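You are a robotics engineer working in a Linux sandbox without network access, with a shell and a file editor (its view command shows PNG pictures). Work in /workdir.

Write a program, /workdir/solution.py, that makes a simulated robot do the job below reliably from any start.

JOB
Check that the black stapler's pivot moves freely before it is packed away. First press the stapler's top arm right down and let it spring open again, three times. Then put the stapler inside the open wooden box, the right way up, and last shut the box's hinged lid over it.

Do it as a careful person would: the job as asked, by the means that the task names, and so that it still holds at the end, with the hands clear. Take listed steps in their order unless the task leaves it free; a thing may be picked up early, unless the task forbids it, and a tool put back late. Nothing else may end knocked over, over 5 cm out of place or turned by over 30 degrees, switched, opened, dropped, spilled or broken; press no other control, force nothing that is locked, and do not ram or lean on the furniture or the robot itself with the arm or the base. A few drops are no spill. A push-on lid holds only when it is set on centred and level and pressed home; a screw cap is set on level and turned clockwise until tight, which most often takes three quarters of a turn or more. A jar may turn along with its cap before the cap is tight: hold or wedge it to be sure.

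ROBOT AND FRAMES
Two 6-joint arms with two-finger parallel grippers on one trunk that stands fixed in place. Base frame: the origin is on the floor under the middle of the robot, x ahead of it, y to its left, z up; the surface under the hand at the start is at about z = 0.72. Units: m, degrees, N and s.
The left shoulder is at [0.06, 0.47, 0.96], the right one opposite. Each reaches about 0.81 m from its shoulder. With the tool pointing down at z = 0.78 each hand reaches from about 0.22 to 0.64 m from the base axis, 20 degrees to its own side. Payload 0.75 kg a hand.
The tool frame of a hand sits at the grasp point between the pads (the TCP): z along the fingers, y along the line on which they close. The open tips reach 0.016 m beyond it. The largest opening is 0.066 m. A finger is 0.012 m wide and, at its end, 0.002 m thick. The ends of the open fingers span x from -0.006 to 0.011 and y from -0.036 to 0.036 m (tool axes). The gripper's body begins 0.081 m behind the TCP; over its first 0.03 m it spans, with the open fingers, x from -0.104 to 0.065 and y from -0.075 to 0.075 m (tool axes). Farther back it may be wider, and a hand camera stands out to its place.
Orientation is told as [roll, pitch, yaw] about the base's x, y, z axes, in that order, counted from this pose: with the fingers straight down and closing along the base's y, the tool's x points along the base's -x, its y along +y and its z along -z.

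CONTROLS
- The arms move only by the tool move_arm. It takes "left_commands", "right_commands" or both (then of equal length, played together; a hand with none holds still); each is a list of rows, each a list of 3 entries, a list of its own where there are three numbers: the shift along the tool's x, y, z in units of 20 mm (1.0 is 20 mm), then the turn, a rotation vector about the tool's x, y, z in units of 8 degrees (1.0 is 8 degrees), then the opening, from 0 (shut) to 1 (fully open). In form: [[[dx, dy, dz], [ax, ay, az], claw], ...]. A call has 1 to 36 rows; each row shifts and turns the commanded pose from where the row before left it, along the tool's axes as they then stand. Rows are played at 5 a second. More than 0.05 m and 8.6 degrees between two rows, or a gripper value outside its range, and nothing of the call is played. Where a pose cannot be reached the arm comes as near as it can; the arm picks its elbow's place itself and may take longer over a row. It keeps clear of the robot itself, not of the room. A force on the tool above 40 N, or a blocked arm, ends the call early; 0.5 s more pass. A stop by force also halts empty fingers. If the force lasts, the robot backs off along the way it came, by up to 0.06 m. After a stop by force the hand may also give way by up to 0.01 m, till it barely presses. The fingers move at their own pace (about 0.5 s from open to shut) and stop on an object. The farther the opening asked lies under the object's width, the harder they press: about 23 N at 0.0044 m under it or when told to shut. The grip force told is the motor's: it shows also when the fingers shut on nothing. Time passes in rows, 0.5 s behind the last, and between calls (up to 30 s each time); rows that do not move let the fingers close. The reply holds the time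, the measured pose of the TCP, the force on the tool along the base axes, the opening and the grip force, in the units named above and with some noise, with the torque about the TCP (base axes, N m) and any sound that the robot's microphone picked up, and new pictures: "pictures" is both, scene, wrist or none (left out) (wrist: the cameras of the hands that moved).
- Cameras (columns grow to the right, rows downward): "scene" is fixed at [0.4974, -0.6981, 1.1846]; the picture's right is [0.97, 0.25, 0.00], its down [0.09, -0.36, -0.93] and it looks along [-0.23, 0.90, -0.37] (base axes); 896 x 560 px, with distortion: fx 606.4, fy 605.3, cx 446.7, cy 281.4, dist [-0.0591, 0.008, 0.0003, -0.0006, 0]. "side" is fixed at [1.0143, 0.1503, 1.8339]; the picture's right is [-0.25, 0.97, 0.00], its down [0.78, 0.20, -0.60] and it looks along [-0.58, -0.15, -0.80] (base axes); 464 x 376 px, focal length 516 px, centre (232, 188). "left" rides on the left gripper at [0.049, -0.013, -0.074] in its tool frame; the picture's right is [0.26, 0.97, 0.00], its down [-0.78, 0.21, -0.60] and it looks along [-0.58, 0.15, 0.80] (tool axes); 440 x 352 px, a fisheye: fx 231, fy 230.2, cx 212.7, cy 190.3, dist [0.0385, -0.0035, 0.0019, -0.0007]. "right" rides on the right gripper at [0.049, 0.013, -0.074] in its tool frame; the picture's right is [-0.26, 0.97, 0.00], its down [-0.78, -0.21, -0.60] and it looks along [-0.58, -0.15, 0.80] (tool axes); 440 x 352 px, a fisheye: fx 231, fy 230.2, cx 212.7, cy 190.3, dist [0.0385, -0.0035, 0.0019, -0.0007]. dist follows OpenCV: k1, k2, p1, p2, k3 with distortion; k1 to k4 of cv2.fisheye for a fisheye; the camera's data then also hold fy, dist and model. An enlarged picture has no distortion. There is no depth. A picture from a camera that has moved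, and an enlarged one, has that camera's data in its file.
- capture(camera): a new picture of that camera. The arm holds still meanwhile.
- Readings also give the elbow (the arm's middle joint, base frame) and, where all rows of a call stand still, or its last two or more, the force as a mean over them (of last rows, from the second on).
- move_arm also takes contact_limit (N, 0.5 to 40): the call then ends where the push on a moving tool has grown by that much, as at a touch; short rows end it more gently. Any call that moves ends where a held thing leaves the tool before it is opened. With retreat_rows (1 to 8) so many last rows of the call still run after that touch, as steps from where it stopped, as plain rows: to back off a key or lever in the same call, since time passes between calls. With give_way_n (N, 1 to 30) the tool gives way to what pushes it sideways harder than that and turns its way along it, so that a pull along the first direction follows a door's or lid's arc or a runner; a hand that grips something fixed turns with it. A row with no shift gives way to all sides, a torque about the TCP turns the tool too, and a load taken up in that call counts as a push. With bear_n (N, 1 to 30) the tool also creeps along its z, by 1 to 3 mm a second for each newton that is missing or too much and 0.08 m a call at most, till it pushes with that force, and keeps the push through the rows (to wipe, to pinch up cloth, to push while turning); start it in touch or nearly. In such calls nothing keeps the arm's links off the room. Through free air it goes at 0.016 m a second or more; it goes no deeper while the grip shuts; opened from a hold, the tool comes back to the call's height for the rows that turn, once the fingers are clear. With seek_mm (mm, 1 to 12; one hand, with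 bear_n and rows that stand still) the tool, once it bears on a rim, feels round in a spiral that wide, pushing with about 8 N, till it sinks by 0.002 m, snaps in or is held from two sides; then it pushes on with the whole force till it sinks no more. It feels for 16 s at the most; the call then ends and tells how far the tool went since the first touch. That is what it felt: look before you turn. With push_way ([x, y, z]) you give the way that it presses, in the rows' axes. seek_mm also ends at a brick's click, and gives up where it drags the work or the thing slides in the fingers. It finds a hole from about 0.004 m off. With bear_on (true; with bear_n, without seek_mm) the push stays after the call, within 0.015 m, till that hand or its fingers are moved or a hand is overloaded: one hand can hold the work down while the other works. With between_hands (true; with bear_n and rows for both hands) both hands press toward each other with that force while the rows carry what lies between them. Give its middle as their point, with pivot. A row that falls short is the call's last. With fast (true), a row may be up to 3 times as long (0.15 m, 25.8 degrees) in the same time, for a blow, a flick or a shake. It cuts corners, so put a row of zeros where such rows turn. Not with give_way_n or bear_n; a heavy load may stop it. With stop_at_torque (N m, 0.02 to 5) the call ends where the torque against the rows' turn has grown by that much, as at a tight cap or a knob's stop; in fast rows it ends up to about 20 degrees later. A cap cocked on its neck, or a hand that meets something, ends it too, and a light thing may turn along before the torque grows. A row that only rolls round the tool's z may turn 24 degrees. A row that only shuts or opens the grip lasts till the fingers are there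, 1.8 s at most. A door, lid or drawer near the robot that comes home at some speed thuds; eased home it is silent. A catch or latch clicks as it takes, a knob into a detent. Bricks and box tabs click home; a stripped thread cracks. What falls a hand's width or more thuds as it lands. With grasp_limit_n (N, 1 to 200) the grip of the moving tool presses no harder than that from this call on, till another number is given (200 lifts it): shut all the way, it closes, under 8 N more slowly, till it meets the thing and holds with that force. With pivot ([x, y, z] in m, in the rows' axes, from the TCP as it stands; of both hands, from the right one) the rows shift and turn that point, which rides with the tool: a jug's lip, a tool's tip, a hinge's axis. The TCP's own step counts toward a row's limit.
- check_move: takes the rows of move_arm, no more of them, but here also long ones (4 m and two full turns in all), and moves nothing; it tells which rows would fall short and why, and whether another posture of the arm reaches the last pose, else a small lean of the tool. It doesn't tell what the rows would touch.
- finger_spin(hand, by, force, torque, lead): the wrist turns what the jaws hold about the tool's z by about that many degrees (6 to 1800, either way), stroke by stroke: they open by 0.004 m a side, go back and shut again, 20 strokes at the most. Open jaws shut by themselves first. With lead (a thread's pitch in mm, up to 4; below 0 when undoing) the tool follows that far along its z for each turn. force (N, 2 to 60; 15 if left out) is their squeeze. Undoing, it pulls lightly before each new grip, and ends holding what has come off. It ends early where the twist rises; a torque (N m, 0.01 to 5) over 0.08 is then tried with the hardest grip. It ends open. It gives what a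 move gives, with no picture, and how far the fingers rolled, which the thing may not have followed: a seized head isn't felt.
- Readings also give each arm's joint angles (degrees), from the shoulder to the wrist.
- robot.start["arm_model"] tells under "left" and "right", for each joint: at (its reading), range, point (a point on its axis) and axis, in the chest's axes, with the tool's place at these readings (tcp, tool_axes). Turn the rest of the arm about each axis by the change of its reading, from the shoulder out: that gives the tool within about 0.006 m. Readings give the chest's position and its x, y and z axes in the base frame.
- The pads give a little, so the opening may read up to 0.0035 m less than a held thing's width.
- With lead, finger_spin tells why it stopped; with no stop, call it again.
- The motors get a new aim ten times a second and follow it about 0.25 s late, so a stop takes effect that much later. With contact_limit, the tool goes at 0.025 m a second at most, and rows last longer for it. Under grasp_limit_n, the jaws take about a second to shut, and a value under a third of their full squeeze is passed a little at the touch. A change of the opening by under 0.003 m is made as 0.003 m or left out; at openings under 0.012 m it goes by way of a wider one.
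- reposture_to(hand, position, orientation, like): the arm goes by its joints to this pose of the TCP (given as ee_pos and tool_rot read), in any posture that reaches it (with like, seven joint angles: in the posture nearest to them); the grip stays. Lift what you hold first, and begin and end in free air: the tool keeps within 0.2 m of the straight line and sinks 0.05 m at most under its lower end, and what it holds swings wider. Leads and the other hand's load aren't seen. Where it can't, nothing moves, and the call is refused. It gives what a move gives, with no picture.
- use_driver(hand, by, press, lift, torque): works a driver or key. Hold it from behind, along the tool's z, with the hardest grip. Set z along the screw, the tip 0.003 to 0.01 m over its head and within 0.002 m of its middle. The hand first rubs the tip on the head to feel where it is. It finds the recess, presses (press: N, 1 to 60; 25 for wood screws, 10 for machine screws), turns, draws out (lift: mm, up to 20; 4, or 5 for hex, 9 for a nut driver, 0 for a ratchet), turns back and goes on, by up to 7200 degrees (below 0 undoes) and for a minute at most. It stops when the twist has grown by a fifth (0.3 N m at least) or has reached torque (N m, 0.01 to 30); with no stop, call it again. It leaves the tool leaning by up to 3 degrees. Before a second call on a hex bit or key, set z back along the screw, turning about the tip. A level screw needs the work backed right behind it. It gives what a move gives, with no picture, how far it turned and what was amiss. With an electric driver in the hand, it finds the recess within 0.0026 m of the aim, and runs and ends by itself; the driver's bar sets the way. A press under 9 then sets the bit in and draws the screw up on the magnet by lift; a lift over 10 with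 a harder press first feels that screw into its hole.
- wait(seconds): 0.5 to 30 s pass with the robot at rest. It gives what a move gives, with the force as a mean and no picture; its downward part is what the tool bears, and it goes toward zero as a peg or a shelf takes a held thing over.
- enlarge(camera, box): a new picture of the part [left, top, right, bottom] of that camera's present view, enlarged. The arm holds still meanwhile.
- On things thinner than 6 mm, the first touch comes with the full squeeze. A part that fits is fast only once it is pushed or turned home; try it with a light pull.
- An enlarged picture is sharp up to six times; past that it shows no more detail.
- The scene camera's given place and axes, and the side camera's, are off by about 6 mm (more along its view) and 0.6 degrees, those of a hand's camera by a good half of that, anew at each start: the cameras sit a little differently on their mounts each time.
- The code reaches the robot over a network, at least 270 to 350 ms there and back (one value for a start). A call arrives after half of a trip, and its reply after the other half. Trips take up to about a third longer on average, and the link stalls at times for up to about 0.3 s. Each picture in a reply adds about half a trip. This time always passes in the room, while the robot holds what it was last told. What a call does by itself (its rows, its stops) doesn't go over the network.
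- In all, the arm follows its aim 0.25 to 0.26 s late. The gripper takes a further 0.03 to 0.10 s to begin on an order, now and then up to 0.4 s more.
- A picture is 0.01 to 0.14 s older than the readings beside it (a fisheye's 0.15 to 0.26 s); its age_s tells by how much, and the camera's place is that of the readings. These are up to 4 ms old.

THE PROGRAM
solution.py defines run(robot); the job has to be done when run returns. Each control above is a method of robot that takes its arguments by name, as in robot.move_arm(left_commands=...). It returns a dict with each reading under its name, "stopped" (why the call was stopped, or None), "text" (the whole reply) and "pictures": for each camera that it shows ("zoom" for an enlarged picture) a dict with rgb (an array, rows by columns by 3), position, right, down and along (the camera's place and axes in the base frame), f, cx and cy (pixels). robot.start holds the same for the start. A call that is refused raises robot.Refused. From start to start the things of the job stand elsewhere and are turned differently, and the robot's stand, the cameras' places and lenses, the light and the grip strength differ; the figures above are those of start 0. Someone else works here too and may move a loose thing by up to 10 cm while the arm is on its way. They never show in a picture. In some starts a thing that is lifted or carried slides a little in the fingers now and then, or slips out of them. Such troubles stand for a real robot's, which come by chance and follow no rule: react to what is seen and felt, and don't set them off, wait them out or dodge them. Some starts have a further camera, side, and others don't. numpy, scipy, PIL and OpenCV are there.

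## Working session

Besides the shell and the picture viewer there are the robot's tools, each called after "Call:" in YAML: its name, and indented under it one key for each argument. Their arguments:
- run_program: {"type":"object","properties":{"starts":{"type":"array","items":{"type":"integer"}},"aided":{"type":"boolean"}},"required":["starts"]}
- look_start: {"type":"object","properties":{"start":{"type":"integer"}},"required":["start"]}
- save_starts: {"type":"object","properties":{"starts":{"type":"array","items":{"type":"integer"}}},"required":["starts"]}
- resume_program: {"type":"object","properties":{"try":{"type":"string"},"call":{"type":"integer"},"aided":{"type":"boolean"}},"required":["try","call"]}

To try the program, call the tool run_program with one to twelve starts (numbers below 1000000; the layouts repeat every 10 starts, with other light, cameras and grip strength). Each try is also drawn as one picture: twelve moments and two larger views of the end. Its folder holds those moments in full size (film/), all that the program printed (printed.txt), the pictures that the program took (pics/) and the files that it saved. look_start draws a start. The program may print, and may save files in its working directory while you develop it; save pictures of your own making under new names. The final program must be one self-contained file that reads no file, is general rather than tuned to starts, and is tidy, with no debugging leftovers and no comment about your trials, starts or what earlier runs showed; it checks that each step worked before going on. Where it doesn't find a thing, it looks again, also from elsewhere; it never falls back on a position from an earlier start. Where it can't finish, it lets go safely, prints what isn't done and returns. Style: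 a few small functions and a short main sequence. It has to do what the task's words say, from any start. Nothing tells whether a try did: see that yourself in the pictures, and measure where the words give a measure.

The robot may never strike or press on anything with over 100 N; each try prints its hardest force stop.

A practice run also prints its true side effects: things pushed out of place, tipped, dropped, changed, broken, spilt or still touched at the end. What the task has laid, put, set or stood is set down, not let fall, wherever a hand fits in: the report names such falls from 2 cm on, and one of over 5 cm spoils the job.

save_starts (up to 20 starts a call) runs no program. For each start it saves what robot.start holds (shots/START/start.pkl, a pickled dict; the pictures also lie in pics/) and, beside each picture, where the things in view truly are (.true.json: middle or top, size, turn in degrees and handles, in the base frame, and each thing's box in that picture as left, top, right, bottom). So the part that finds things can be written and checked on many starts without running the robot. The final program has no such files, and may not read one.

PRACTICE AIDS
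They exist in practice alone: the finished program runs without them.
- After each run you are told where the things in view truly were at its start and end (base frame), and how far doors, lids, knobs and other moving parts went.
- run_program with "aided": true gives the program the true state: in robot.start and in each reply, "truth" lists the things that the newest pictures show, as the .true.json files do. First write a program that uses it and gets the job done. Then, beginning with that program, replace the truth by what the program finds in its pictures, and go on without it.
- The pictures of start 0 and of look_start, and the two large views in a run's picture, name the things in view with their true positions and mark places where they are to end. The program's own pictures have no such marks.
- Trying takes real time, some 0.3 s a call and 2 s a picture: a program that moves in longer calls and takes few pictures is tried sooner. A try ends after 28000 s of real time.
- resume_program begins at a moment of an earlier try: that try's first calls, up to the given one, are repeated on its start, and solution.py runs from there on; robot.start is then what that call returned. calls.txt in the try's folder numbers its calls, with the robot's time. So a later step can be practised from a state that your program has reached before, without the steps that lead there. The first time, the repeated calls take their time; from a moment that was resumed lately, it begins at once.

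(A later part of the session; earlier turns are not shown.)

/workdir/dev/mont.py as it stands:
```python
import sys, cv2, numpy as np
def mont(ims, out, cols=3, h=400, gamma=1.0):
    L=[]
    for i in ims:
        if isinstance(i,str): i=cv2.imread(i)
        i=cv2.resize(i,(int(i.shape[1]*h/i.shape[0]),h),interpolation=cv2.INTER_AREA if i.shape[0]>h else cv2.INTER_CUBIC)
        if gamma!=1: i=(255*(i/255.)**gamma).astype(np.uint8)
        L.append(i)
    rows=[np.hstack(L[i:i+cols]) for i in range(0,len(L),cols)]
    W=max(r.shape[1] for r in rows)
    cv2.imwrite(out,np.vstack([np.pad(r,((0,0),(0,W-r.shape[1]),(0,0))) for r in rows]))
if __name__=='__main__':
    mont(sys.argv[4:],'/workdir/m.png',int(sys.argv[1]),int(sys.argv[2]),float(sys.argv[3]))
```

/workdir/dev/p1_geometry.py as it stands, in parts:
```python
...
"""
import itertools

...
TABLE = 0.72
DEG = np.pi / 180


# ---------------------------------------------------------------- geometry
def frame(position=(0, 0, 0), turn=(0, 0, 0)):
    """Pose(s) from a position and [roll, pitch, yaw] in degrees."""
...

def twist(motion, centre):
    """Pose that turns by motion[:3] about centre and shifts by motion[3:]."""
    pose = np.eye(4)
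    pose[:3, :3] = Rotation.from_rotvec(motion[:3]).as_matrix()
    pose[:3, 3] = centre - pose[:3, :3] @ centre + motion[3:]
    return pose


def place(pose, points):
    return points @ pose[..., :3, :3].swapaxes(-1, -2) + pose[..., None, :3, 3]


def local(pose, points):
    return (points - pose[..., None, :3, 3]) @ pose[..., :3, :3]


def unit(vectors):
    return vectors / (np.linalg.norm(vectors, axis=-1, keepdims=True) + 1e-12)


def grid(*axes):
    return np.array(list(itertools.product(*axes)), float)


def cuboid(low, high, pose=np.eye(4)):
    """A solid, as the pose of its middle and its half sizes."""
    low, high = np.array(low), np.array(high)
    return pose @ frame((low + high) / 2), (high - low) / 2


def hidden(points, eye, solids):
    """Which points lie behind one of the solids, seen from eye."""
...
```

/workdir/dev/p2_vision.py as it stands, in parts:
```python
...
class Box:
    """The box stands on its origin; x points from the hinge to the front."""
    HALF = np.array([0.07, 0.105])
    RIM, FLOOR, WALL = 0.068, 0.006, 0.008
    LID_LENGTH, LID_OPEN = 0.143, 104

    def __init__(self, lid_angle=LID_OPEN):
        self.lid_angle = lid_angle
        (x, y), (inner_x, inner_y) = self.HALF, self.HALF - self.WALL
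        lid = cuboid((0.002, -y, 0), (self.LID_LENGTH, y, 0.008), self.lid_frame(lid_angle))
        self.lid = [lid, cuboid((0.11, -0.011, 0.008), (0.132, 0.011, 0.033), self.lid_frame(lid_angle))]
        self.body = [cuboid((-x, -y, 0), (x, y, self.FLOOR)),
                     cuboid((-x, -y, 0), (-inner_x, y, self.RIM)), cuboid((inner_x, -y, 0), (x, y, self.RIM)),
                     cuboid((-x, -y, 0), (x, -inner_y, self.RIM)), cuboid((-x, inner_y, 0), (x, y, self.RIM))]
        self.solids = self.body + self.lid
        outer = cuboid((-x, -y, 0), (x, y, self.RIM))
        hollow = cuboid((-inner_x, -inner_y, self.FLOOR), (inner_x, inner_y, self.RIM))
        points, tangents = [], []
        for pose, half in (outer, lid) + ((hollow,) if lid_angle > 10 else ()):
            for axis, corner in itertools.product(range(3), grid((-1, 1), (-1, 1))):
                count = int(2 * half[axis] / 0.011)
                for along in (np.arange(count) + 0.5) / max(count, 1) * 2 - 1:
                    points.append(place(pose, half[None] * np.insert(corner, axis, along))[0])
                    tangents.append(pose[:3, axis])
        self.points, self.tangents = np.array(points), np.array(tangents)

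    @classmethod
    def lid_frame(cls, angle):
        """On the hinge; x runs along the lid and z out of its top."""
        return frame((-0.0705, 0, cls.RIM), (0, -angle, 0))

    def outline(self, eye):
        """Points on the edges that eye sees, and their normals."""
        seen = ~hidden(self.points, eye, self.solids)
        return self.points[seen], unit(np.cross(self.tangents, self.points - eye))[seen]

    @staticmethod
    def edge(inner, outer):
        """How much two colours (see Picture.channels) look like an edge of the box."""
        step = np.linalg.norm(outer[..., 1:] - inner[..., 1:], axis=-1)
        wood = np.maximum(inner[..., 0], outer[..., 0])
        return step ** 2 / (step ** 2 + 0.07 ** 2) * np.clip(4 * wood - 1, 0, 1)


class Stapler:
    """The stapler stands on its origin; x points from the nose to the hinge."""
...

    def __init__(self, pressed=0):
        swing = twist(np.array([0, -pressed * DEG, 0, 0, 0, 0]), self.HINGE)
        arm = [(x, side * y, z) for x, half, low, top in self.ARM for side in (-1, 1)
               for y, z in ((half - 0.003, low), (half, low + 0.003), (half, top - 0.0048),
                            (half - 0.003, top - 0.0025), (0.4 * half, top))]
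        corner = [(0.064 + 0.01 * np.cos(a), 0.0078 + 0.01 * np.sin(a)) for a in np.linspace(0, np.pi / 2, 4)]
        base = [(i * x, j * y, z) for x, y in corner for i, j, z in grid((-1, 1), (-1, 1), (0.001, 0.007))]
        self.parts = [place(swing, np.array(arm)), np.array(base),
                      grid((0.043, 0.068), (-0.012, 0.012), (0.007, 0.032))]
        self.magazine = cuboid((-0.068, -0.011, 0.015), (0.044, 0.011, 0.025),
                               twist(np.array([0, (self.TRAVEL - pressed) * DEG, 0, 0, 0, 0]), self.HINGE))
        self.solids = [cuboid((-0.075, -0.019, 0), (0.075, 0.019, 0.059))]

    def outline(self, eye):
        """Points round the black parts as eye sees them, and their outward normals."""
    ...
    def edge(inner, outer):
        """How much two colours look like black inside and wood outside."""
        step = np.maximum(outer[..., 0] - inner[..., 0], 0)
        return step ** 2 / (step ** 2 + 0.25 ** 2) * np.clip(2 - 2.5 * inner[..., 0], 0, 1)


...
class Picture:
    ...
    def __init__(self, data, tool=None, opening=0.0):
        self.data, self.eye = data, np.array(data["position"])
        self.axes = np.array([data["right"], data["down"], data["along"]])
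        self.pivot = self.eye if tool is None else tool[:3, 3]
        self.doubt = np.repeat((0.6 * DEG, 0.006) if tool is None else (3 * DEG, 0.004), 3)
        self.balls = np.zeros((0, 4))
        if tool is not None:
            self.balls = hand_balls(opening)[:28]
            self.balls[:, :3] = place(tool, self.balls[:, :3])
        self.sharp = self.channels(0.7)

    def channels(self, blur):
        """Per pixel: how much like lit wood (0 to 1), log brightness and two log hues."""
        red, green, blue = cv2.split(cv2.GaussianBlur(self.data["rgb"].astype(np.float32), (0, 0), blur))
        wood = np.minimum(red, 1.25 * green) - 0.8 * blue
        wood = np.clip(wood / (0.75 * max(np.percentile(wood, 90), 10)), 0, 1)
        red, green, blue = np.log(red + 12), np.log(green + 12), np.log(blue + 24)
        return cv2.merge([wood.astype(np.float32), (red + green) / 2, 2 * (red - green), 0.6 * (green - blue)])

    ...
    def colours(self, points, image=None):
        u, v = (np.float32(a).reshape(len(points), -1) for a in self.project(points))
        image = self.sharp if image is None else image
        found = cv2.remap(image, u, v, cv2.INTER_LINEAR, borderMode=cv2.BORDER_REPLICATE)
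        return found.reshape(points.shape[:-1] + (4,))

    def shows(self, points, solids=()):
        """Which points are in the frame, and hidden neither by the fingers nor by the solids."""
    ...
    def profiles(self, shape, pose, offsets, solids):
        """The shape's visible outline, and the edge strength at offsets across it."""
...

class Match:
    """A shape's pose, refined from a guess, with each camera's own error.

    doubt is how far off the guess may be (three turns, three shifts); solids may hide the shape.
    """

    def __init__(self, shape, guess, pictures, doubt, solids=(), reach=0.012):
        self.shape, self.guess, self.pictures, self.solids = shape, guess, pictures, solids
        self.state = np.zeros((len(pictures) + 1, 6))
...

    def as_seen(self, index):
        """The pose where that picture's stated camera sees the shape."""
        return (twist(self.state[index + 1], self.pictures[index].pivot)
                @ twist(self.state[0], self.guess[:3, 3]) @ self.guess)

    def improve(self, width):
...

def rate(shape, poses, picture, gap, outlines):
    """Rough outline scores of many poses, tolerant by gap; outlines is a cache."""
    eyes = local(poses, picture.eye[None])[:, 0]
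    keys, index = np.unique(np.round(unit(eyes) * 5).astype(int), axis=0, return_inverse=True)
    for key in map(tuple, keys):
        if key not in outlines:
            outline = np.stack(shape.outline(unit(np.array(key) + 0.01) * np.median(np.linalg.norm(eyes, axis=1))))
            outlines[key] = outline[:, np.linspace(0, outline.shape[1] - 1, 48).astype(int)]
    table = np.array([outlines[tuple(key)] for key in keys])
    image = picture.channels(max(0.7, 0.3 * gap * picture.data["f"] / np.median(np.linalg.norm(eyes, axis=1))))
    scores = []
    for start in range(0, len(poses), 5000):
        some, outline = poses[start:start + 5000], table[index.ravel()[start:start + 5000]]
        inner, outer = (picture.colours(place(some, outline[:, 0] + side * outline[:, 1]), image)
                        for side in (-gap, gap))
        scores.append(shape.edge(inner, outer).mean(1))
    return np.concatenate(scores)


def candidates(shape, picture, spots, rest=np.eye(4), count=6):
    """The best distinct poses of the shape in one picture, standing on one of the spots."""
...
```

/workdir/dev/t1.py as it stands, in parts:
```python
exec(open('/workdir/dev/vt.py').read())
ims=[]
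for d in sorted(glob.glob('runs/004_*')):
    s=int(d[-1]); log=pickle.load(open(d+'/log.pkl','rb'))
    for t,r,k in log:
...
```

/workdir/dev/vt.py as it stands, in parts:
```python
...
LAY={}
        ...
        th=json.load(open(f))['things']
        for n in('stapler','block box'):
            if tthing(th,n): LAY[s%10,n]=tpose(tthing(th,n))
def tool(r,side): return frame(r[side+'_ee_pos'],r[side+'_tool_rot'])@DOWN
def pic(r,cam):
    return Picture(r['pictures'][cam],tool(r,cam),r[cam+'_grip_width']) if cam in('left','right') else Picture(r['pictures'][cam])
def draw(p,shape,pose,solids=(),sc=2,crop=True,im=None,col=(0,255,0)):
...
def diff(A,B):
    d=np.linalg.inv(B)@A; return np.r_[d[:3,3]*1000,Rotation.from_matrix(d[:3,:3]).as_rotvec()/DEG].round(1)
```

View /workdir/m.png

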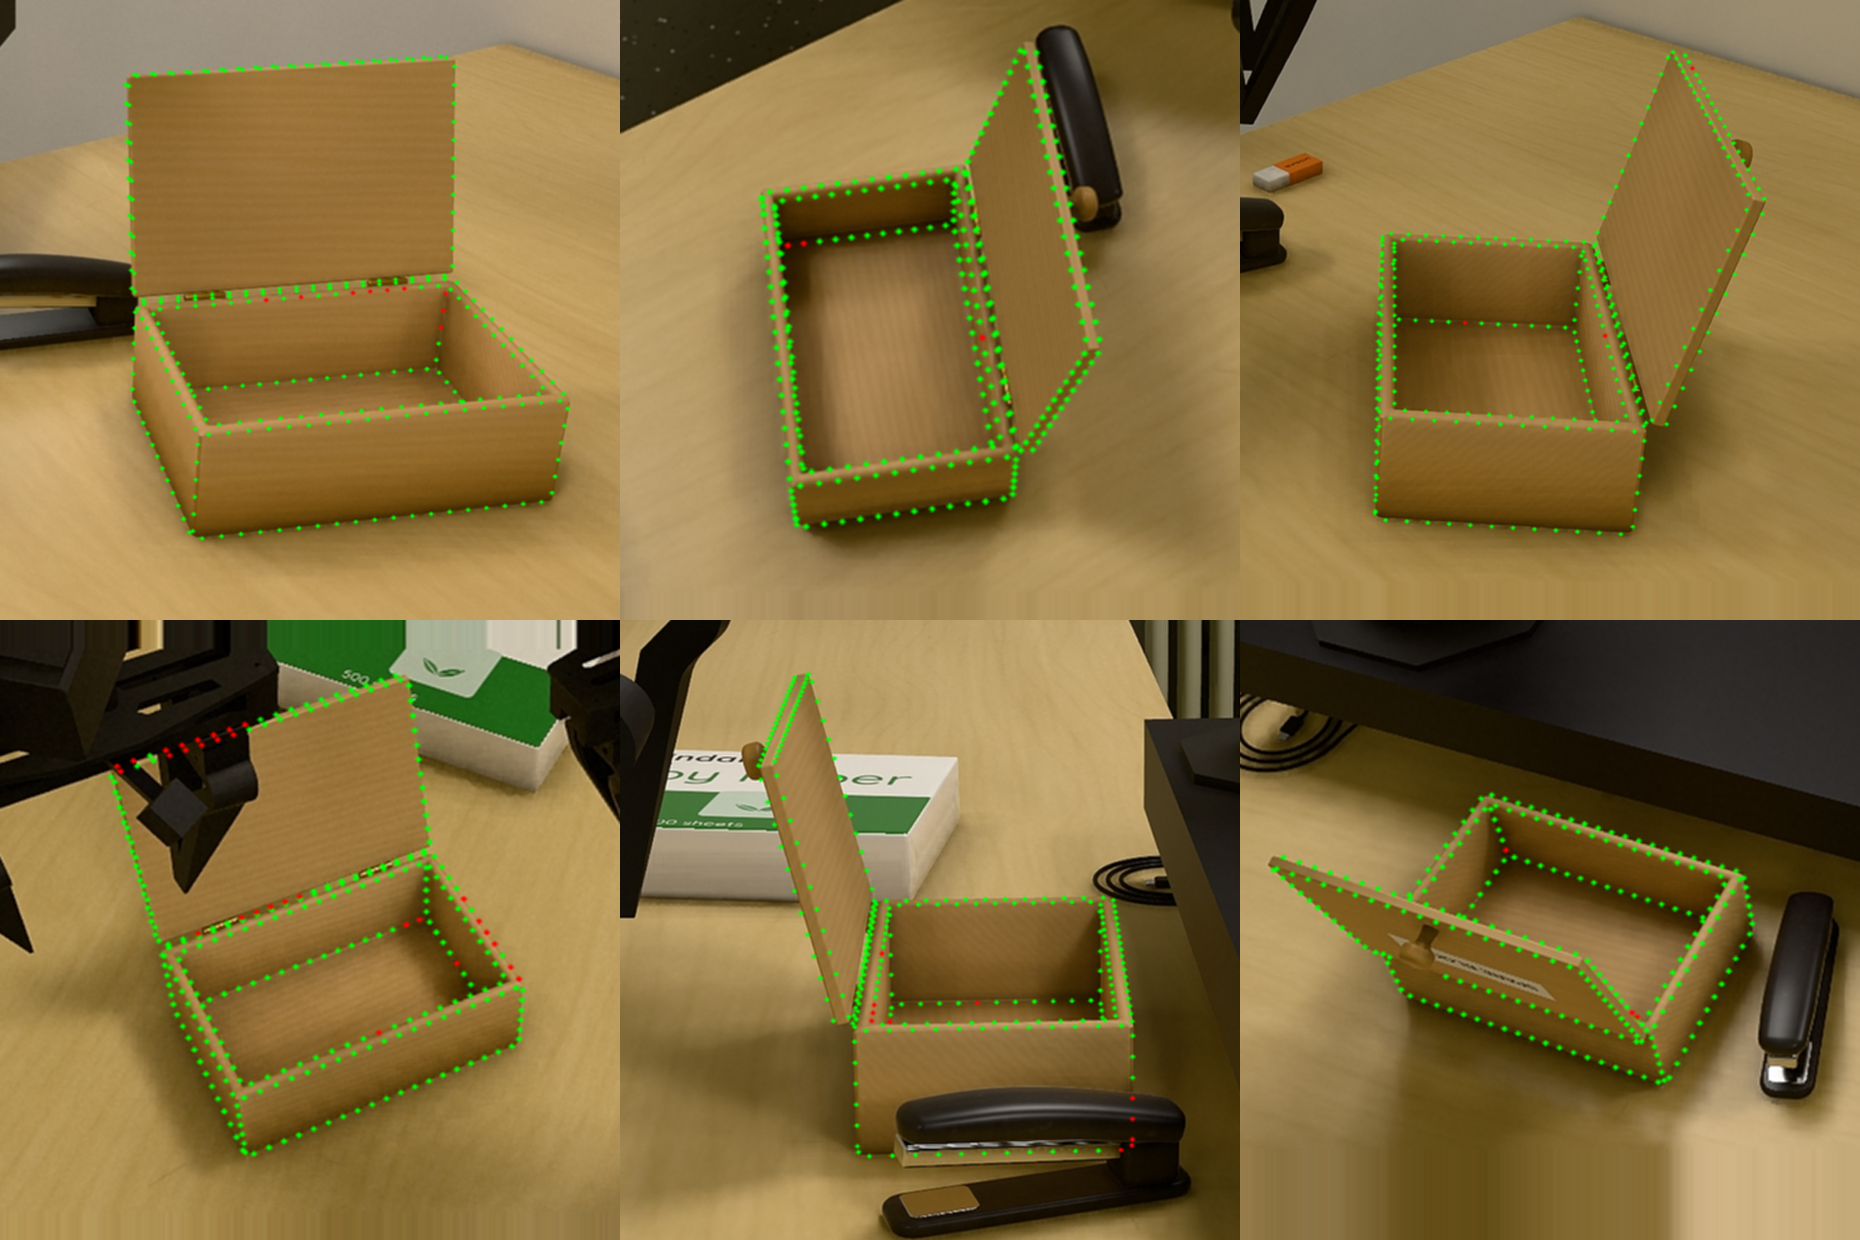

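```bash
cd /workdir && cat > dev/t2.py <<'E'
exec(open('/workdir/dev/vt.py').read())
names='x y rim z0 ix iy floor u0 u1 ly v0 v1'.split()
q0=np.array([.07,.105,.068,0,.062,.097,.006,.002,.143,.105,0,.008])
class B(Box):
    def __init__(s,q):
        Box.__init__(s); x,y,rim,z0,ix,iy,fl,u0,u1,ly,v0,v1=q
        lid=cuboid((u0,-ly,v0),(u1,ly,v1),s.lid_frame(104))
        s.solids=[cuboid((-x,-y,z0),(x,y,fl)),cuboid((-x,-y,z0),(-ix,y,rim)),cuboid((ix,-y,z0),(x,y,rim)),cuboid((-x,-y,z0),(x,-iy,rim)),cuboid((-x,iy,z0),(x,y,rim)),lid]
        P=[];T=[]
        for (pose,half),cn in zip((cuboid((-x,-y,z0),(x,y,rim)),lid,cuboid((-ix,-iy,fl),(ix,iy,rim))),((12,19,6),(12,19,0),(11,17,5))):
            for axis,corner in itertools.product(range(3),grid((-1,1),(-1,1))):
                for a in (np.arange(cn[axis])+.5)/max(cn[axis],1)*2-1:
                    P.append(place(pose,half[None]*np.insert(corner,axis,a))[0]); T.append(pose[:3,axis])
        s.points,s.tangents=np.array(P),np.array(T)
obs=[]
for d in sorted(glob.glob('runs/004_*')):
    s=int(d[-1]); log=pickle.load(open(d+'/log.pkl','rb'))
    for t,r,k in log:
        if t.startswith('zb_'):
            p=pic(r,'zoom'); G=LAY[s,'block box']; doubt=np.array([1e-4,1e-4,.01,.005,.005,.005])
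            m=max((Match(Box(),frame(a*p.axes[0]+b*p.axes[1])@G,[p],doubt) for a in(-.01,0,.01) for b in(-.01,0,.01)),key=lambda m:m.score)
            obs.append([p,G,np.r_[m.state[1,:3],0,0,0],m.as_seen(0)])
q=q0.copy(); n=len(q)
for it,w in enumerate([.004,.004,.003,.003,.003,.0025,.0025,.002,.002,.002,.002,.002]):
    b=B(q); dP=[(B(q+1e-4*e).points-b.points)/1e-4 for e in np.eye(n)]
    H=np.zeros((n+6*len(obs),)*2); g=np.zeros(len(H)); H[:n,:n]+=np.eye(n)/.002**2; g[:n]-=(q-q0)/.002**2
    off=np.linspace(-w,w,25)
    for i,(p,G,_,T) in enumerate(obs):
        eye=local(T,p.eye[None])[0]; vis=~hidden(b.points,eye,b.solids); P,N=b.outline(eye); Pw,Nw=place(T,P),N@T[:3,:3].T
        al=np.cross(Nw,unit(Pw-p.eye))[:,None]
        a,c=(np.mean([p.colours(Pw[:,None]+(off+sd)[:,None]*Nw[:,None]+sh*al) for sh in(-.003,-.0015,0,.0015,.003)],0) for sd in(-.0008,.0008))
        S=np.minimum(np.linalg.norm((a-c)[...,1:],axis=-1),10); mx=S.max(1,keepdims=True)+1e-9
        V=(S/mx)**4*np.exp(-.5*(off/(w*.5))**2); tg=V@off/V.sum(1); W=np.minimum(mx[:,0]/.1,1)**2/.001**2*p.shows(Pw)/(1+(tg/.0008)**2)
        J=np.zeros((len(P),len(H))); J[:,:n]=np.array([(d[vis]*N).sum(1) for d in dP]).T
        sl=slice(n+6*i,n+6*i+6); J[:,sl]=np.hstack([np.cross(Pw-p.eye,Nw),Nw])
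        H+=J.T*W@J; g+=J.T*W@tg
        D=T@np.linalg.inv(G); cur=np.r_[Rotation.from_matrix(D[:3,:3]).as_rotvec(),place(D,p.eye[None])[0]-p.eye]; pr=np.repeat([.6*DEG,.006],3)**-2.
        H[sl,sl]+=np.diag(pr); g[sl]-=pr*cur
    st=np.linalg.solve(H,g); q+=st[:n]
    for i,o in enumerate(obs): o[3]=twist(st[n+6*i:n+6*i+6],o[0].eye)@o[3]
print(dict(zip(names,q.round(4).tolist())))
for p,G,_,T in obs:
    D=T@np.linalg.inv(G); print(diff(T,G), ((place(D,p.eye[None])[0]-p.eye)@p.axes.T*1000).round(1))
E
python3 dev/t2.py
```

```text
{'x': 0.0692, 'y': 0.1039, 'rim': 0.067, 'z0': 0.0008, 'ix': 0.0622, 'iy': 0.0975, 'floor': 0.007, 'u0': 0.0031, 'u1': 0.1401, 'ly': 0.1047, 'v0': 0.0004, 'v1': 0.0066}
[-5.   4.7 -2.8  0.2  0.1 -0.1] [0.9 2.9 6.5]
[ 4.  -3.2 -4.6  0.  -0.3 -0.3] [-2.  -0.1  5.4]
[ 3.1  8.6 -8.6  0.4 -0.2  0.3] [ 1.6  5.5 -3.9]
[ 4.1 -6.1 -1.2 -0.2 -0.   0.5] [ 4.7  3.4 -2.7]
[-2.5  3.8 -0.8  0.   0.3  0.1] [2.8 0.3 4.1]
[-5.4  1.6  2.   0.   0.4  0.4] [ 3.3 -5.7 -1.9]
[-0.7 -5.5 -2.6 -0.3 -0.1  0.1] [-0.1  2.7  3.5]
[-5.8  5.2  3.   0.4  0.3  0.1] [-0.6 -3.5 -1.1]
[ -6.5  -8.5 -11.6   0.3   1.   -0.3] [-0.2  2.6 10.2]
[ 2.6 -4.9  9.7  0.2 -0.2  0. ] [ 6.8 -3.7 -5.9]
[-3.4 -0.3 -4.1 -0.   0.  -0.1] [0.9 3.8 1.8]
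[-9.3 12.8 -1.5  0.8  0.5 -0.4] [-3.1 -1.2 -6.8]
```

```bash
cd /workdir && python3 - <<'E'
s=open('dev/p2_vision.py').read()
s=s.replace("""    HALF = np.array([0.07, 0.105])
    RIM, FLOOR, WALL = 0.068, 0.006, 0.008
    LID_LENGTH, LID_OPEN = 0.143, 104
""","""    OUTER, INNER = (0.0692, 0.104), (0.0622, 0.0975)
    RIM, FLOOR = 0.067, 0.0065
    LID_LENGTH, LID_OPEN = 0.14, 104
""")
s=s.replace("(x, y), (inner_x, inner_y) = self.HALF, self.HALF - self.WALL","(x, y), (inner_x, inner_y) = self.OUTER, self.INNER")
s=s.replace("cuboid((0.002, -y, 0), (self.LID_LENGTH, y, 0.008),","cuboid((0.003, -0.1047, 0.0004), (self.LID_LENGTH, 0.1047, 0.0066),")
s=s.replace("outer = cuboid((-x, -y, 0),","outer = cuboid((-x, -y, 0.0007),")
s=s.replace("frame((-0.0705, 0, cls.RIM), (0, -angle, 0))","frame((-0.0705, 0, 0.068), (0, -angle, 0))").replace("@classmethod\n    def lid_frame(cls, angle)","@staticmethod\n    def lid_frame(angle)")
open('dev/p2_vision.py','w').write(s)
E
cat > dev/t3.py <<'E'
exec(open('/workdir/dev/vt.py').read())
ims=[]; out=[]
box=Box(); st=Stapler()
for d in sorted(glob.glob('runs/004_*')):
    s=int(d[-1]); log=pickle.load(open(d+'/log.pkl','rb'))
    for t,r,k in log:
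        if t[:1]=='w' and t<'w3':
            side=k['side']; p=pic(r,side); G=LAY[s,'block box']; doubt=np.array([1e-4,1e-4,.005,.0005,.0005,1e-4])
            spots=G[:3,3]+grid(np.arange(-.045,.05,.015),np.arange(-.045,.05,.015),(0,))
            t0=time.time()
            C=candidates(box,p,spots); t1=time.time()
            m=max((Match(box,c,[p],np.array([1e-4,1e-4,.2,.03,.03,1e-4])) for c in C),key=lambda m:m.score)
            T=m.as_seen(0); H=tool(r,side); true=G@np.linalg.inv(T)@H
            dd=diff(true,H); W=Rotation.from_matrix(true[:3,:3]@H[:3,:3].T).as_rotvec()/DEG
            hd=np.arctan2(H[1,3]-(.47 if side=='left' else -.47),H[0,3]-.06); Z=frame(turn=(0,0,hd/DEG))[:3,:3]
            print(s,side,t,f'{m.score:.2f}',m.counts,'arm-frame dp',((true-H)[:3,3]@Z*1000).round(1),'rot',(W@Z).round(1),'tool',dd[3:],f'{t1-t0:.1f} {time.time()-t1:.1f}')
            ims.append(draw(p,m.shape,T,sc=2,crop=False))
mont(ims[:12],'m.png',4,390)
E
python3 dev/t3.py
```

```text
0 left w0 0.80 [160] arm-frame dp [ 3.  -3.3 -2.6] rot [ 1.4 -0.3 -2.3] tool [-1.4 -0.3  2.3] 0.3 0.1
0 left w1 0.77 [199] arm-frame dp [  6.3 -17.9   2.4] rot [ 4.1  0.7 -0.8] tool [-3.5  0.7  2.4] 0.2 0.1
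0 left w2 0.85 [214] arm-frame dp [-2.1 -5.3 -2.4] rot [ 2.1 -0.9 -1.6] tool [-1.5  1.4  1.9] 0.3 0.1
0 right w0 0.80 [240] arm-frame dp [-2.6 -3.9 -2.8] rot [ 2.8 -0.8  2. ] tool [-2.9 -0.7 -2. ] 0.3 0.2
0 right w1 0.79 [242] arm-frame dp [-1.1 -5.7 -2.7] rot [ 2.2 -0.5  1.2] tool [-2.5 -0.5 -0.2] 0.3 0.2
0 right w2 0.80 [236] arm-frame dp [-19.5  -5.2   2.7] rot [ 2.3 -2.1  1.8] tool [-2.8  1.8 -1.4] 0.2 0.2
1 left w0 0.81 [225] arm-frame dp [1.3 4.4 1.8] rot [ 3.5 -2.2  1.1] tool [-3.5 -2.2 -1.1] 0.3 0.2
1 left w1 0.81 [255] arm-frame dp [ 0.9 -1.9  5.4] rot [ 2.2 -1.6  0.6] tool [-2.3 -1.6  0.4] 0.2 0.1
1 left w2 0.81 [169] arm-frame dp [14.  -7.2  4.7] rot [3.8 0.8 3.6] tool [-0.7  4.4 -2.9] 0.2 0.1
1 right w0 0.75 [233] arm-frame dp [348.1  -5.1  -2.1] rot [ -1.6   1.1 179.5] tool [   0.4    1.7 -179.5] 0.2 0.2
1 right w1 0.75 [259] arm-frame dp [  3.7 -13.1   2.8] rot [3.  3.5 2.2] tool [-3.6  3.5 -0.8] 0.2 0.1
1 right w2 0.75 [219] arm-frame dp [-5.2  2.  -2.5] rot [-0.2  1.   1.2] tool [ 0.9  0.3 -1.3] 0.3 0.2
2 left w0 0.78 [252] arm-frame dp [433.5   0.4   1.6] rot [  4.5  -2.6 175.4] tool [  -2.4   -0.1 -175.5] 0.3 0.2
2 left w1 0.83 [262] arm-frame dp [ 0.9 -4.6  6.4] rot [-0.  -2.4 -3.8] tool [ 1.5 -2.5  3.4] 0.2 0.1
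2 left w2 0.82 [207] arm-frame dp [365.   17.8   0.5] rot [  4.7   2.3 176.8] tool [ -16.1  -28.4 -173.9] 0.2 0.1
2 right w0 0.80 [220] arm-frame dp [  8.  -10.3   0.3] rot [-4.6  0.7  4.9] tool [ 4.6  0.7 -5. ] 0.3 0.2
2 right w1 0.79 [199] arm-frame dp [184.7  16.7  -0.6] rot [   3.     4.6 -175.4] tool [ 70.    6.  160.8] 0.3 0.1
2 right w2 0.84 [212] arm-frame dp [ 1.  -5.6 -4.6] rot [-5.1  0.1  4.6] tool [ 1.3  4.1 -5.4] 0.3 0.1
3 left w0 0.79 [252] arm-frame dp [1.2 0.1 1. ] rot [ 0.4 -0.3  0. ] tool [-0.4 -0.3 -0. ] 0.3 0.2
3 left w1 0.80 [241] arm-frame dp [ 0.6 -2.2  1.6] rot [ 0.3 -0.1  0.2] tool [-0.3 -0.1 -0. ] 0.3 0.2
3 left w2 0.80 [257] arm-frame dp [ 5.  -6.2  2.3] rot [1.2 0.3 0.6] tool [-0.7 -1.1 -0.4] 0.2 0.2
3 right w0 0.74 [219] arm-frame dp [6.7 5.4 1.4] rot [-1.1 -1.7 -1.6] tool [ 1.1 -1.7  1.6] 0.3 0.2
3 right w1 0.78 [259] arm-frame dp [4.7 3.4 3.7] rot [-0.1 -1.7 -0.9] tool [ 0.5 -1.7  0.7] 0.2 0.1
3 right w2 0.79 [229] arm-frame dp [4.2 6.3 2.3] rot [-1.3 -1.8 -1.6] tool [2.3 0.9 1.4] 0.3 0.2
5 left w0 0.78 [263] arm-frame dp [-3.2  7.2  0.3] rot [-1.3  1.8  3.1] tool [ 1.2  1.8 -3.1] 0.3 0.2
5 left w1 0.79 [256] arm-frame dp [-1.1  6.7 -0.4] rot [-1.6  2.   3.2] tool [ 0.3  2.1 -3.6] 0.3 0.2
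5 left w2 0.82 [261] arm-frame dp [-1.5  5.9 -1.7] rot [-2.3  1.2  2.4] tool [ 1.8 -1.3 -2.8] 0.2 0.2
5 right w0 0.78 [176] arm-frame dp [214.6  -2.9   3.1] rot [  7.9   0.8 177.8] tool [  -8.2    1.7 -177.8] 0.3 0.2
5 right w1 0.81 [244] arm-frame dp [-4.6  4.2 12.2] rot [-0.5 -2.1  0.5] tool [ 0.3 -2.1 -0.7] 0.3 0.2
5 right w2 0.82 [234] arm-frame dp [ 0.1 -0.3 11.6] rot [ 0.5 -2.3  0.9] tool [ 1.9 -1.4 -0.8] 0.3 0.1
8 left w0 0.80 [219] arm-frame dp [-7.8  1.4 -4.4] rot [2.2 1.1 1.9] tool [-2.2  1.1 -1.9] 0.3 0.2
8 left w1 0.79 [252] arm-frame dp [-0.7  4.5 -0.7] rot [-0.1  3.1  1.9] tool [-0.7  3.1 -1.8] 0.3 0.2
8 left w2 0.78 [245] arm-frame dp [-4.8  1.9 -0.4] rot [-0.9  2.8  1. ] tool [-2.4  1.6 -1.1] 0.3 0.2
8 right w0 0.74 [223] arm-frame dp [ 4.4 -0.1 -3.3] rot [-0.7 -0.9  7.1] tool [ 0.7 -0.9 -7.1] 0.2 0.1
8 right w1 0.74 [251] arm-frame dp [ 4.8  3.7 -0.8] rot [-3.5 -0.9  6.4] tool [ 0.7 -0.9 -7.2] 0.2 0.1
8 right w2 0.80 [265] arm-frame dp [ 6.8 -3.4 -1.9] rot [-0.7  0.2  7.1] tool [-0.4 -0.5 -7.1] 0.2 0.2
```

View /workdir/m.png

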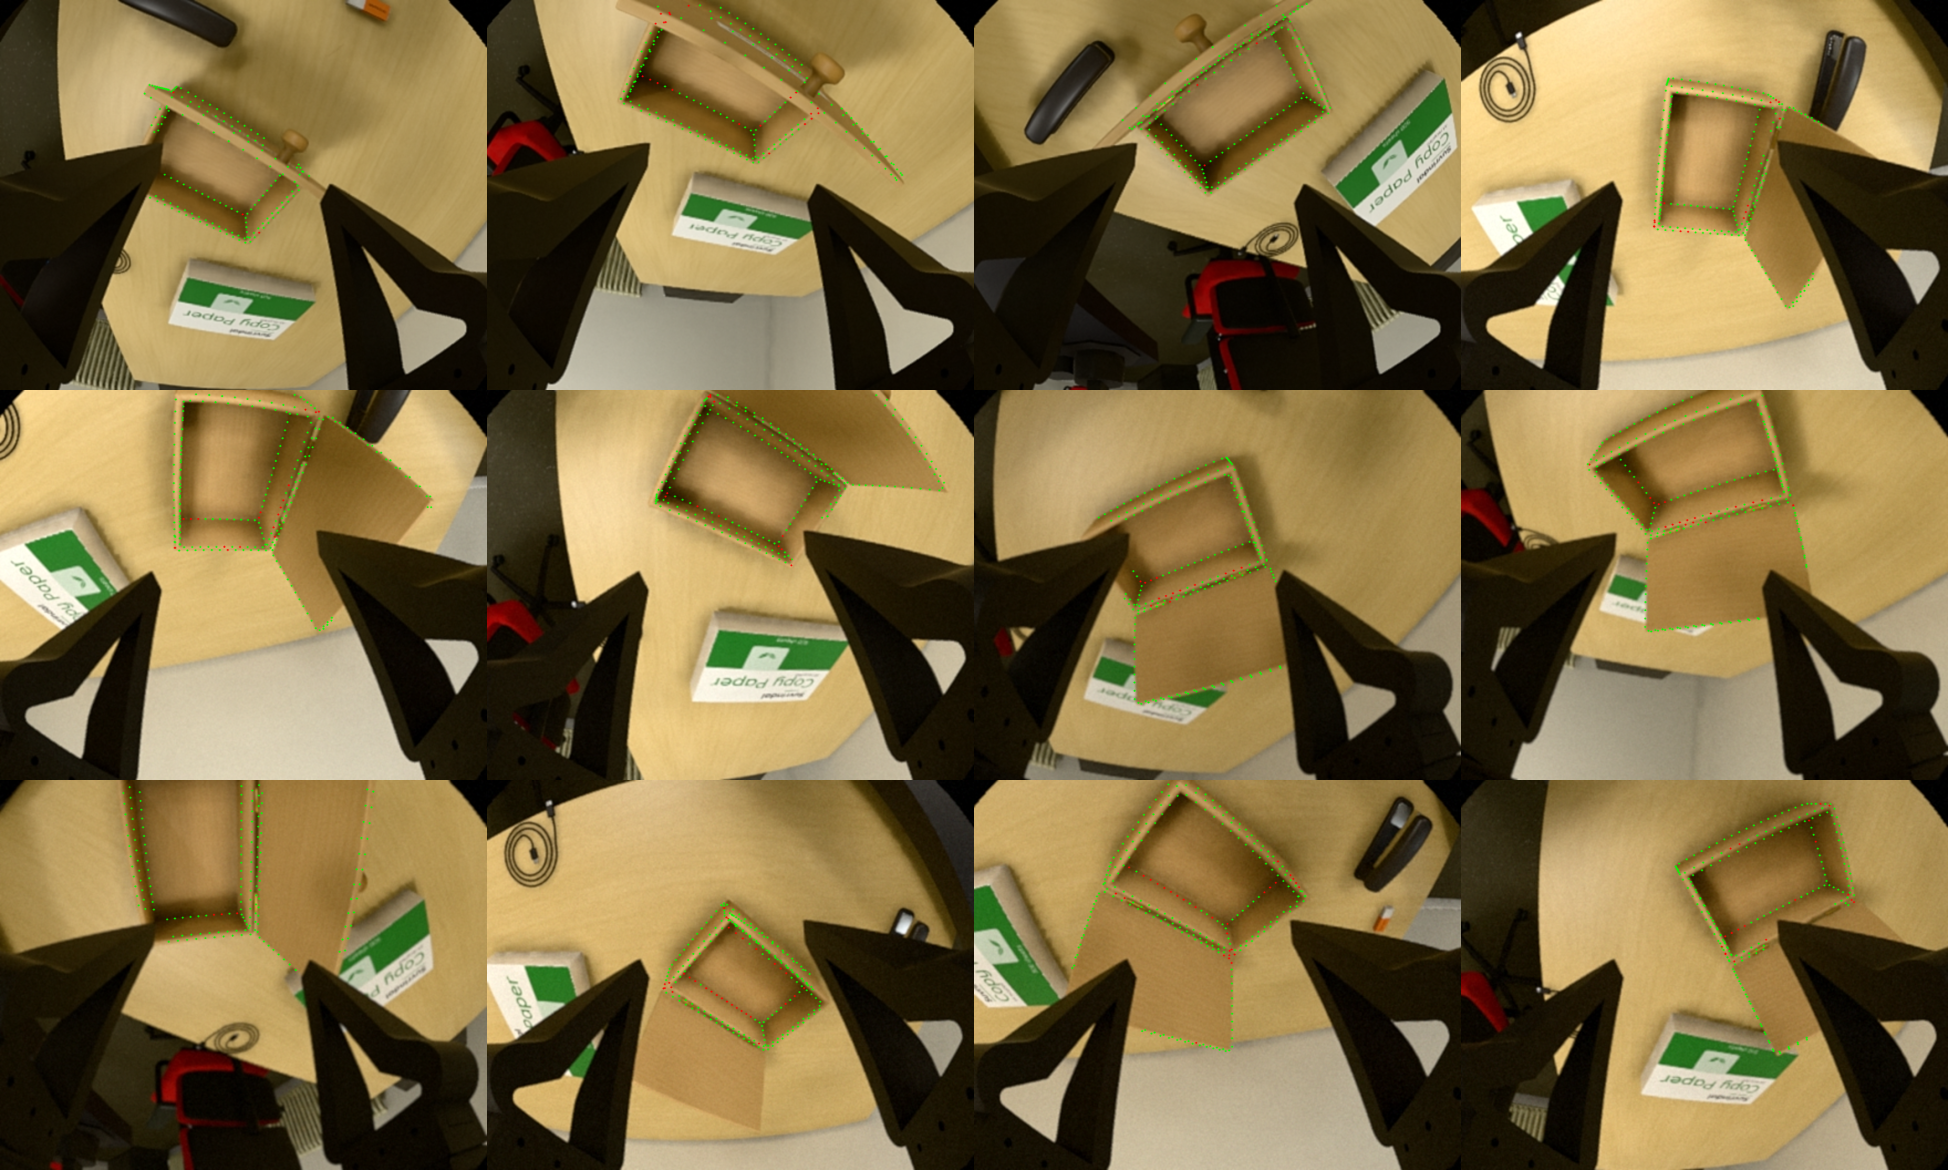

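Call:
save_starts:
  starts: [20,21,22,23,24,25,26,27,28,29,30,31,32,33,34,35,36,37,38,39]

```text
shots/20: start.pkl, pics/000_scene.true.json, pics/000_right.true.json, pics/000_left.true.json, pics/000_side.true.json
shots/21: start.pkl, pics/000_scene.true.json, pics/000_right.true.json, pics/000_left.true.json, pics/000_side.true.json
shots/22: start.pkl, pics/000_scene.true.json, pics/000_right.true.json, pics/000_left.true.json, pics/000_side.true.json
shots/23: start.pkl, pics/000_scene.true.json, pics/000_right.true.json, pics/000_left.true.json, pics/000_side.true.json
shots/24: start.pkl, pics/000_scene.true.json, pics/000_right.true.json, pics/000_left.true.json, pics/000_side.true.json
shots/25: start.pkl, pics/000_scene.true.json, pics/000_right.true.json, pics/000_left.true.json, pics/000_side.true.json
shots/26: start.pkl, pics/000_scene.true.json, pics/000_right.true.json, pics/000_left.true.json, pics/000_side.true.json
shots/27: start.pkl, pics/000_scene.true.json, pics/000_right.true.json, pics/000_left.true.json, pics/000_side.true.json
shots/28: start.pkl, pics/000_scene.true.json, pics/000_right.true.json, pics/000_left.true.json, pics/000_side.true.json
shots/29: start.pkl, pics/000_scene.true.json, pics/000_right.true.json, pics/000_left.true.json, pics/000_side.true.json
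shots/30: start.pkl, pics/000_scene.true.json, pics/000_right.true.json, pics/000_left.true.json, pics/000_side.true.json
shots/31: start.pkl, pics/000_scene.true.json, pics/000_right.true.json, pics/000_left.true.json, pics/000_side.true.json
shots/32: start.pkl, pics/000_scene.true.json, pics/000_right.true.json, pics/000_left.true.json, pics/000_side.true.json
shots/33: start.pkl, pics/000_scene.true.json, pics/000_right.true.json, pics/000_left.true.json, pics/000_side.true.json
shots/34: start.pkl, pics/000_scene.true.json, pics/000_right.true.json, pics/000_left.true.json, pics/000_side.true.json
shots/35: start.pkl, pics/000_scene.true.json, pics/000_right.true.json, pics/000_left.true.json, pics/000_side.true.json
shots/36: start.pkl, pics/000_scene.true.json, pics/000_right.true.json, pics/000_left.true.json, pics/000_side.true.json
shots/37: start.pkl, pics/000_scene.true.json, pics/000_right.true.json, pics/000_left.true.json, pics/000_side.true.json
shots/38: start.pkl, pics/000_scene.true.json, pics/000_right.true.json, pics/000_left.true.json, pics/000_side.true.json
shots/39: start.pkl, pics/000_scene.true.json, pics/000_right.true.json, pics/000_left.true.json, pics/000_side.true.json
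```

```bash
cd /workdir && python3 - <<'E'
s=open('dev/p2_vision.py').read()
s=s[:s.index('class Match:')]
s+='''def rate(shape, poses, picture, gap):
    """Rough outline scores of many poses, tolerant by gap."""
    eyes = local(poses, picture.eye[None])[:, 0]
    away = np.median(np.linalg.norm(eyes, axis=1))
    size = 1.25 ** np.round(np.log(away) / np.log(1.25))
    keys, index = np.unique(np.round(unit(eyes) * 6).astype(int), axis=0, return_inverse=True)
    for key in map(tuple, keys):
        if (key, size) not in shape.outlines:
            outline = np.stack(shape.outline(unit(np.array(key) + 0.01) * size))
            shape.outlines[key, size] = outline[:, np.linspace(0, outline.shape[1] - 1, 64).astype(int)]
    table = np.array([shape.outlines[tuple(key), size] for key in keys])
    image = picture.channels(round(max(0.7, 0.3 * gap * picture.data["f"] / size), 1))
    scores = []
    for start in range(0, len(poses), 4000):
        some, outline = poses[start:start + 4000], table[index.ravel()[start:start + 4000]]
        inner, outer = (picture.colours(place(some, outline[:, 0] + side * outline[:, 1]), image)
                        for side in (-gap, gap))
        scores.append(shape.edge(inner, outer).mean(1))
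    return np.concatenate(scores)


def jitter(poses, doubt, centres):
    """The poses, each turned about its centre and shifted at random."""
    noise = RANDOM.normal(size=(len(poses), 6)) * doubt
    return twist(noise, centres) @ poses


def sift(shape, poses, picture, count):
    """Climbs from many poses to the few distinct ones that suit the picture best."""
    for gap, keep in ((0.008, 150), (0.005, 100), (0.003, 60), (0.002, 40)):
        best = poses[np.argsort(-rate(shape, poses, picture, gap))[:keep]]
        copies = np.repeat(best, 12, axis=0)
        middles = copies[:, :3, 3] + (0, 0, 0.04)
        poses = np.vstack([best, jitter(copies, gap * np.array([*picture.doubt[:2] * 40, 4, 0.4, 0.4, 0.1]), middles)])
    found = []
    while len(best) and len(found) < count:
        found.append(best[0])
        best = best[np.linalg.norm((best - best[0])[:, :3] * (0.07, 0, 0, 1), axis=(1, 2)) > 0.008]
    return found


class Match:
    """A shape's pose, fitted near a guess, along with each camera's own error.

    doubt is how far off the guess may be (three turns, three shifts); solids may hide the shape.
    """

    def __init__(self, shape, guess, pictures, doubt, solids=()):
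        self.shape, self.guess, self.pictures, self.solids = shape, guess, pictures, solids
        self.prior = np.concatenate([doubt] + [picture.doubt for picture in pictures]) ** -2.0
        self.state = np.zeros((len(pictures) + 1, 6))
        for index, picture in enumerate(pictures):
            poses = jitter(jitter(np.tile(guess, (1500, 1, 1)), doubt, guess[:3, 3]), picture.doubt, picture.pivot)
            error = sift(shape, poses, picture, 1)[0] @ np.linalg.inv(guess)
            self.state[index + 1] = untwist(error, picture.pivot)
        for width in (0.008, 0.006, 0.005, 0.004, 0.003):
            self.improve(width)
        self.pose = twist(self.state[0], guess[:3, 3]) @ guess
        strengths = [picture.profiles(shape, self.as_seen(index), np.zeros(1), solids)[2]
                     for index, picture in enumerate(pictures)]
        self.counts = np.array([len(strength) for strength in strengths])
        self.scores = np.array([strength.sum() for strength in strengths]) / (self.counts + 5)
        self.evidence = np.sum((self.scores - 0.3) * self.counts) - 0.3 * np.sum(self.prior * self.state.ravel() ** 2)

'''
old=open('dev/p2_vision.py').read()
s+=old[old.index('    def as_seen'):old.index('def rate(')]
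s=s.replace("self.lid_angle = lid_angle\n","self.lid_angle, self.outlines = lid_angle, {}\n")
s=s.replace("    def __init__(self, pressed=0):\n","    def __init__(self, pressed=0):\n        self.outlines = {}\n")
s=s.replace("        self.sharp = self.channels(0.7)\n","        self.channels = functools.lru_cache(8)(self.channels)\n")
s=s.replace("image = self.sharp if image is None else image","image = self.channels(0.7) if image is None else image")
s=s.replace("step ** 2 + 0.07 ** 2","step ** 2 + TAU ** 2")
open('dev/p2_vision.py','w').write(s)
g=open('dev/p1_geometry.py').read()
a=g.index('def twist'); b=g.index('def place')
g=g[:a]+'''def twist(motion, centre):
    """Pose(s) that turn by motion[:3] about centre and shift by motion[3:]."""
    pose = np.tile(np.eye(4), motion.shape[:-1] + (1, 1))
    pose[..., :3, :3] = Rotation.from_rotvec(motion[..., :3]).as_matrix()
    pose[..., :3, 3] = centre - (pose[..., :3, :3] @ centre[..., None])[..., 0] + motion[..., 3:]
    return pose


def untwist(pose, centre):
    return np.r_[Rotation.from_matrix(pose[:3, :3]).as_rotvec(), place(pose, centre[None])[0] - centre]


'''+g[b:]
g=g.replace("import itertools","import functools\nimport itertools").replace("DEG = np.pi / 180\n","DEG = np.pi / 180\nRANDOM = np.random.default_rng(0)\n")
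open('dev/p1_geometry.py','w').write(g)
E
cat > dev/t3.py <<'E'
exec(open('/workdir/dev/vt.py').read())
TAU=float(sys.argv[1]); verbose=len(sys.argv)>2
ims=[]; out=[]
box=Box(); st=Stapler(); t0=time.time()
for d in sorted(glob.glob('runs/004_*')):
    s=int(d[-1]); log=pickle.load(open(d+'/log.pkl','rb'))
    for t,r,k in log:
        if t[:1]=='w' and t<'w3':
            side=k['side']; p=pic(r,side); G=LAY[s,'block box']; doubt=np.array([1e-4,1e-4,.015,.006,.006,1e-4])
            ms=[Match(box,G,[p],doubt) for i in range(3)]; fl=Match(box,G@frame(turn=(0,0,180)),[p],doubt)
            m=max(ms,key=lambda m:m.evidence)
            T=m.as_seen(0); H=tool(r,side); true=G@np.linalg.inv(T)@H
            dd=diff(true,H); W=Rotation.from_matrix(true[:3,:3]@H[:3,:3].T).as_rotvec()/DEG
            hd=np.arctan2(H[1,3]-(.47 if side=='left' else -.47),H[0,3]-.06); Z=frame(turn=(0,0,hd/DEG))[:3,:3]
            sp=[np.linalg.norm((x.as_seen(0)@np.linalg.inv(T)@H-H)[:3,3])*1000 for x in ms]
            out.append([m.scores[0],fl.scores[0],max(sp)])
            if verbose: print(s,side,t,m.scores.round(2),fl.scores.round(2),m.counts,'dp',((true-H)[:3,3]@Z*1000).round(1),'rot',(W@Z).round(1),np.round(sp,1))
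            ims.append(draw(p,m.shape,T,sc=2,crop=False))
out=np.array(out); print(TAU,'true',out[:,0].min().round(2),out[:,0].mean().round(2),'flip',out[:,1].max().round(2),out[:,1].mean().round(2),'spread>3',(out[:,2]>3).sum(),'median',np.median(out[:,2]),time.time()-t0)
mont(ims[:12],'m.png',4,390)
E
export OMP_NUM_THREADS=1 OPENBLAS_NUM_THREADS=1; (for t in 0.07 0.12; do python3 dev/t3.py $t; done) & (for t in 0.18 0.3; do python3 dev/t3.py $t; done); wait
```

```text
0.18 true 0.36 0.47 flip 0.54 0.43 spread>3 4 median 0.06371018074562401 15.7744779586792
0.07 true 0.72 0.77 flip 0.8 0.68 spread>3 4 median 0.05087825701592692 16.361217975616455
0.3 true 0.18 0.29 flip 0.4 0.29 spread>3 5 median 0.15155949681621314 16.32952380180359
0.12 true 0.48 0.61 flip 0.66 0.54 spread>3 1 median 0.03675311507966604 16.120736360549927
```

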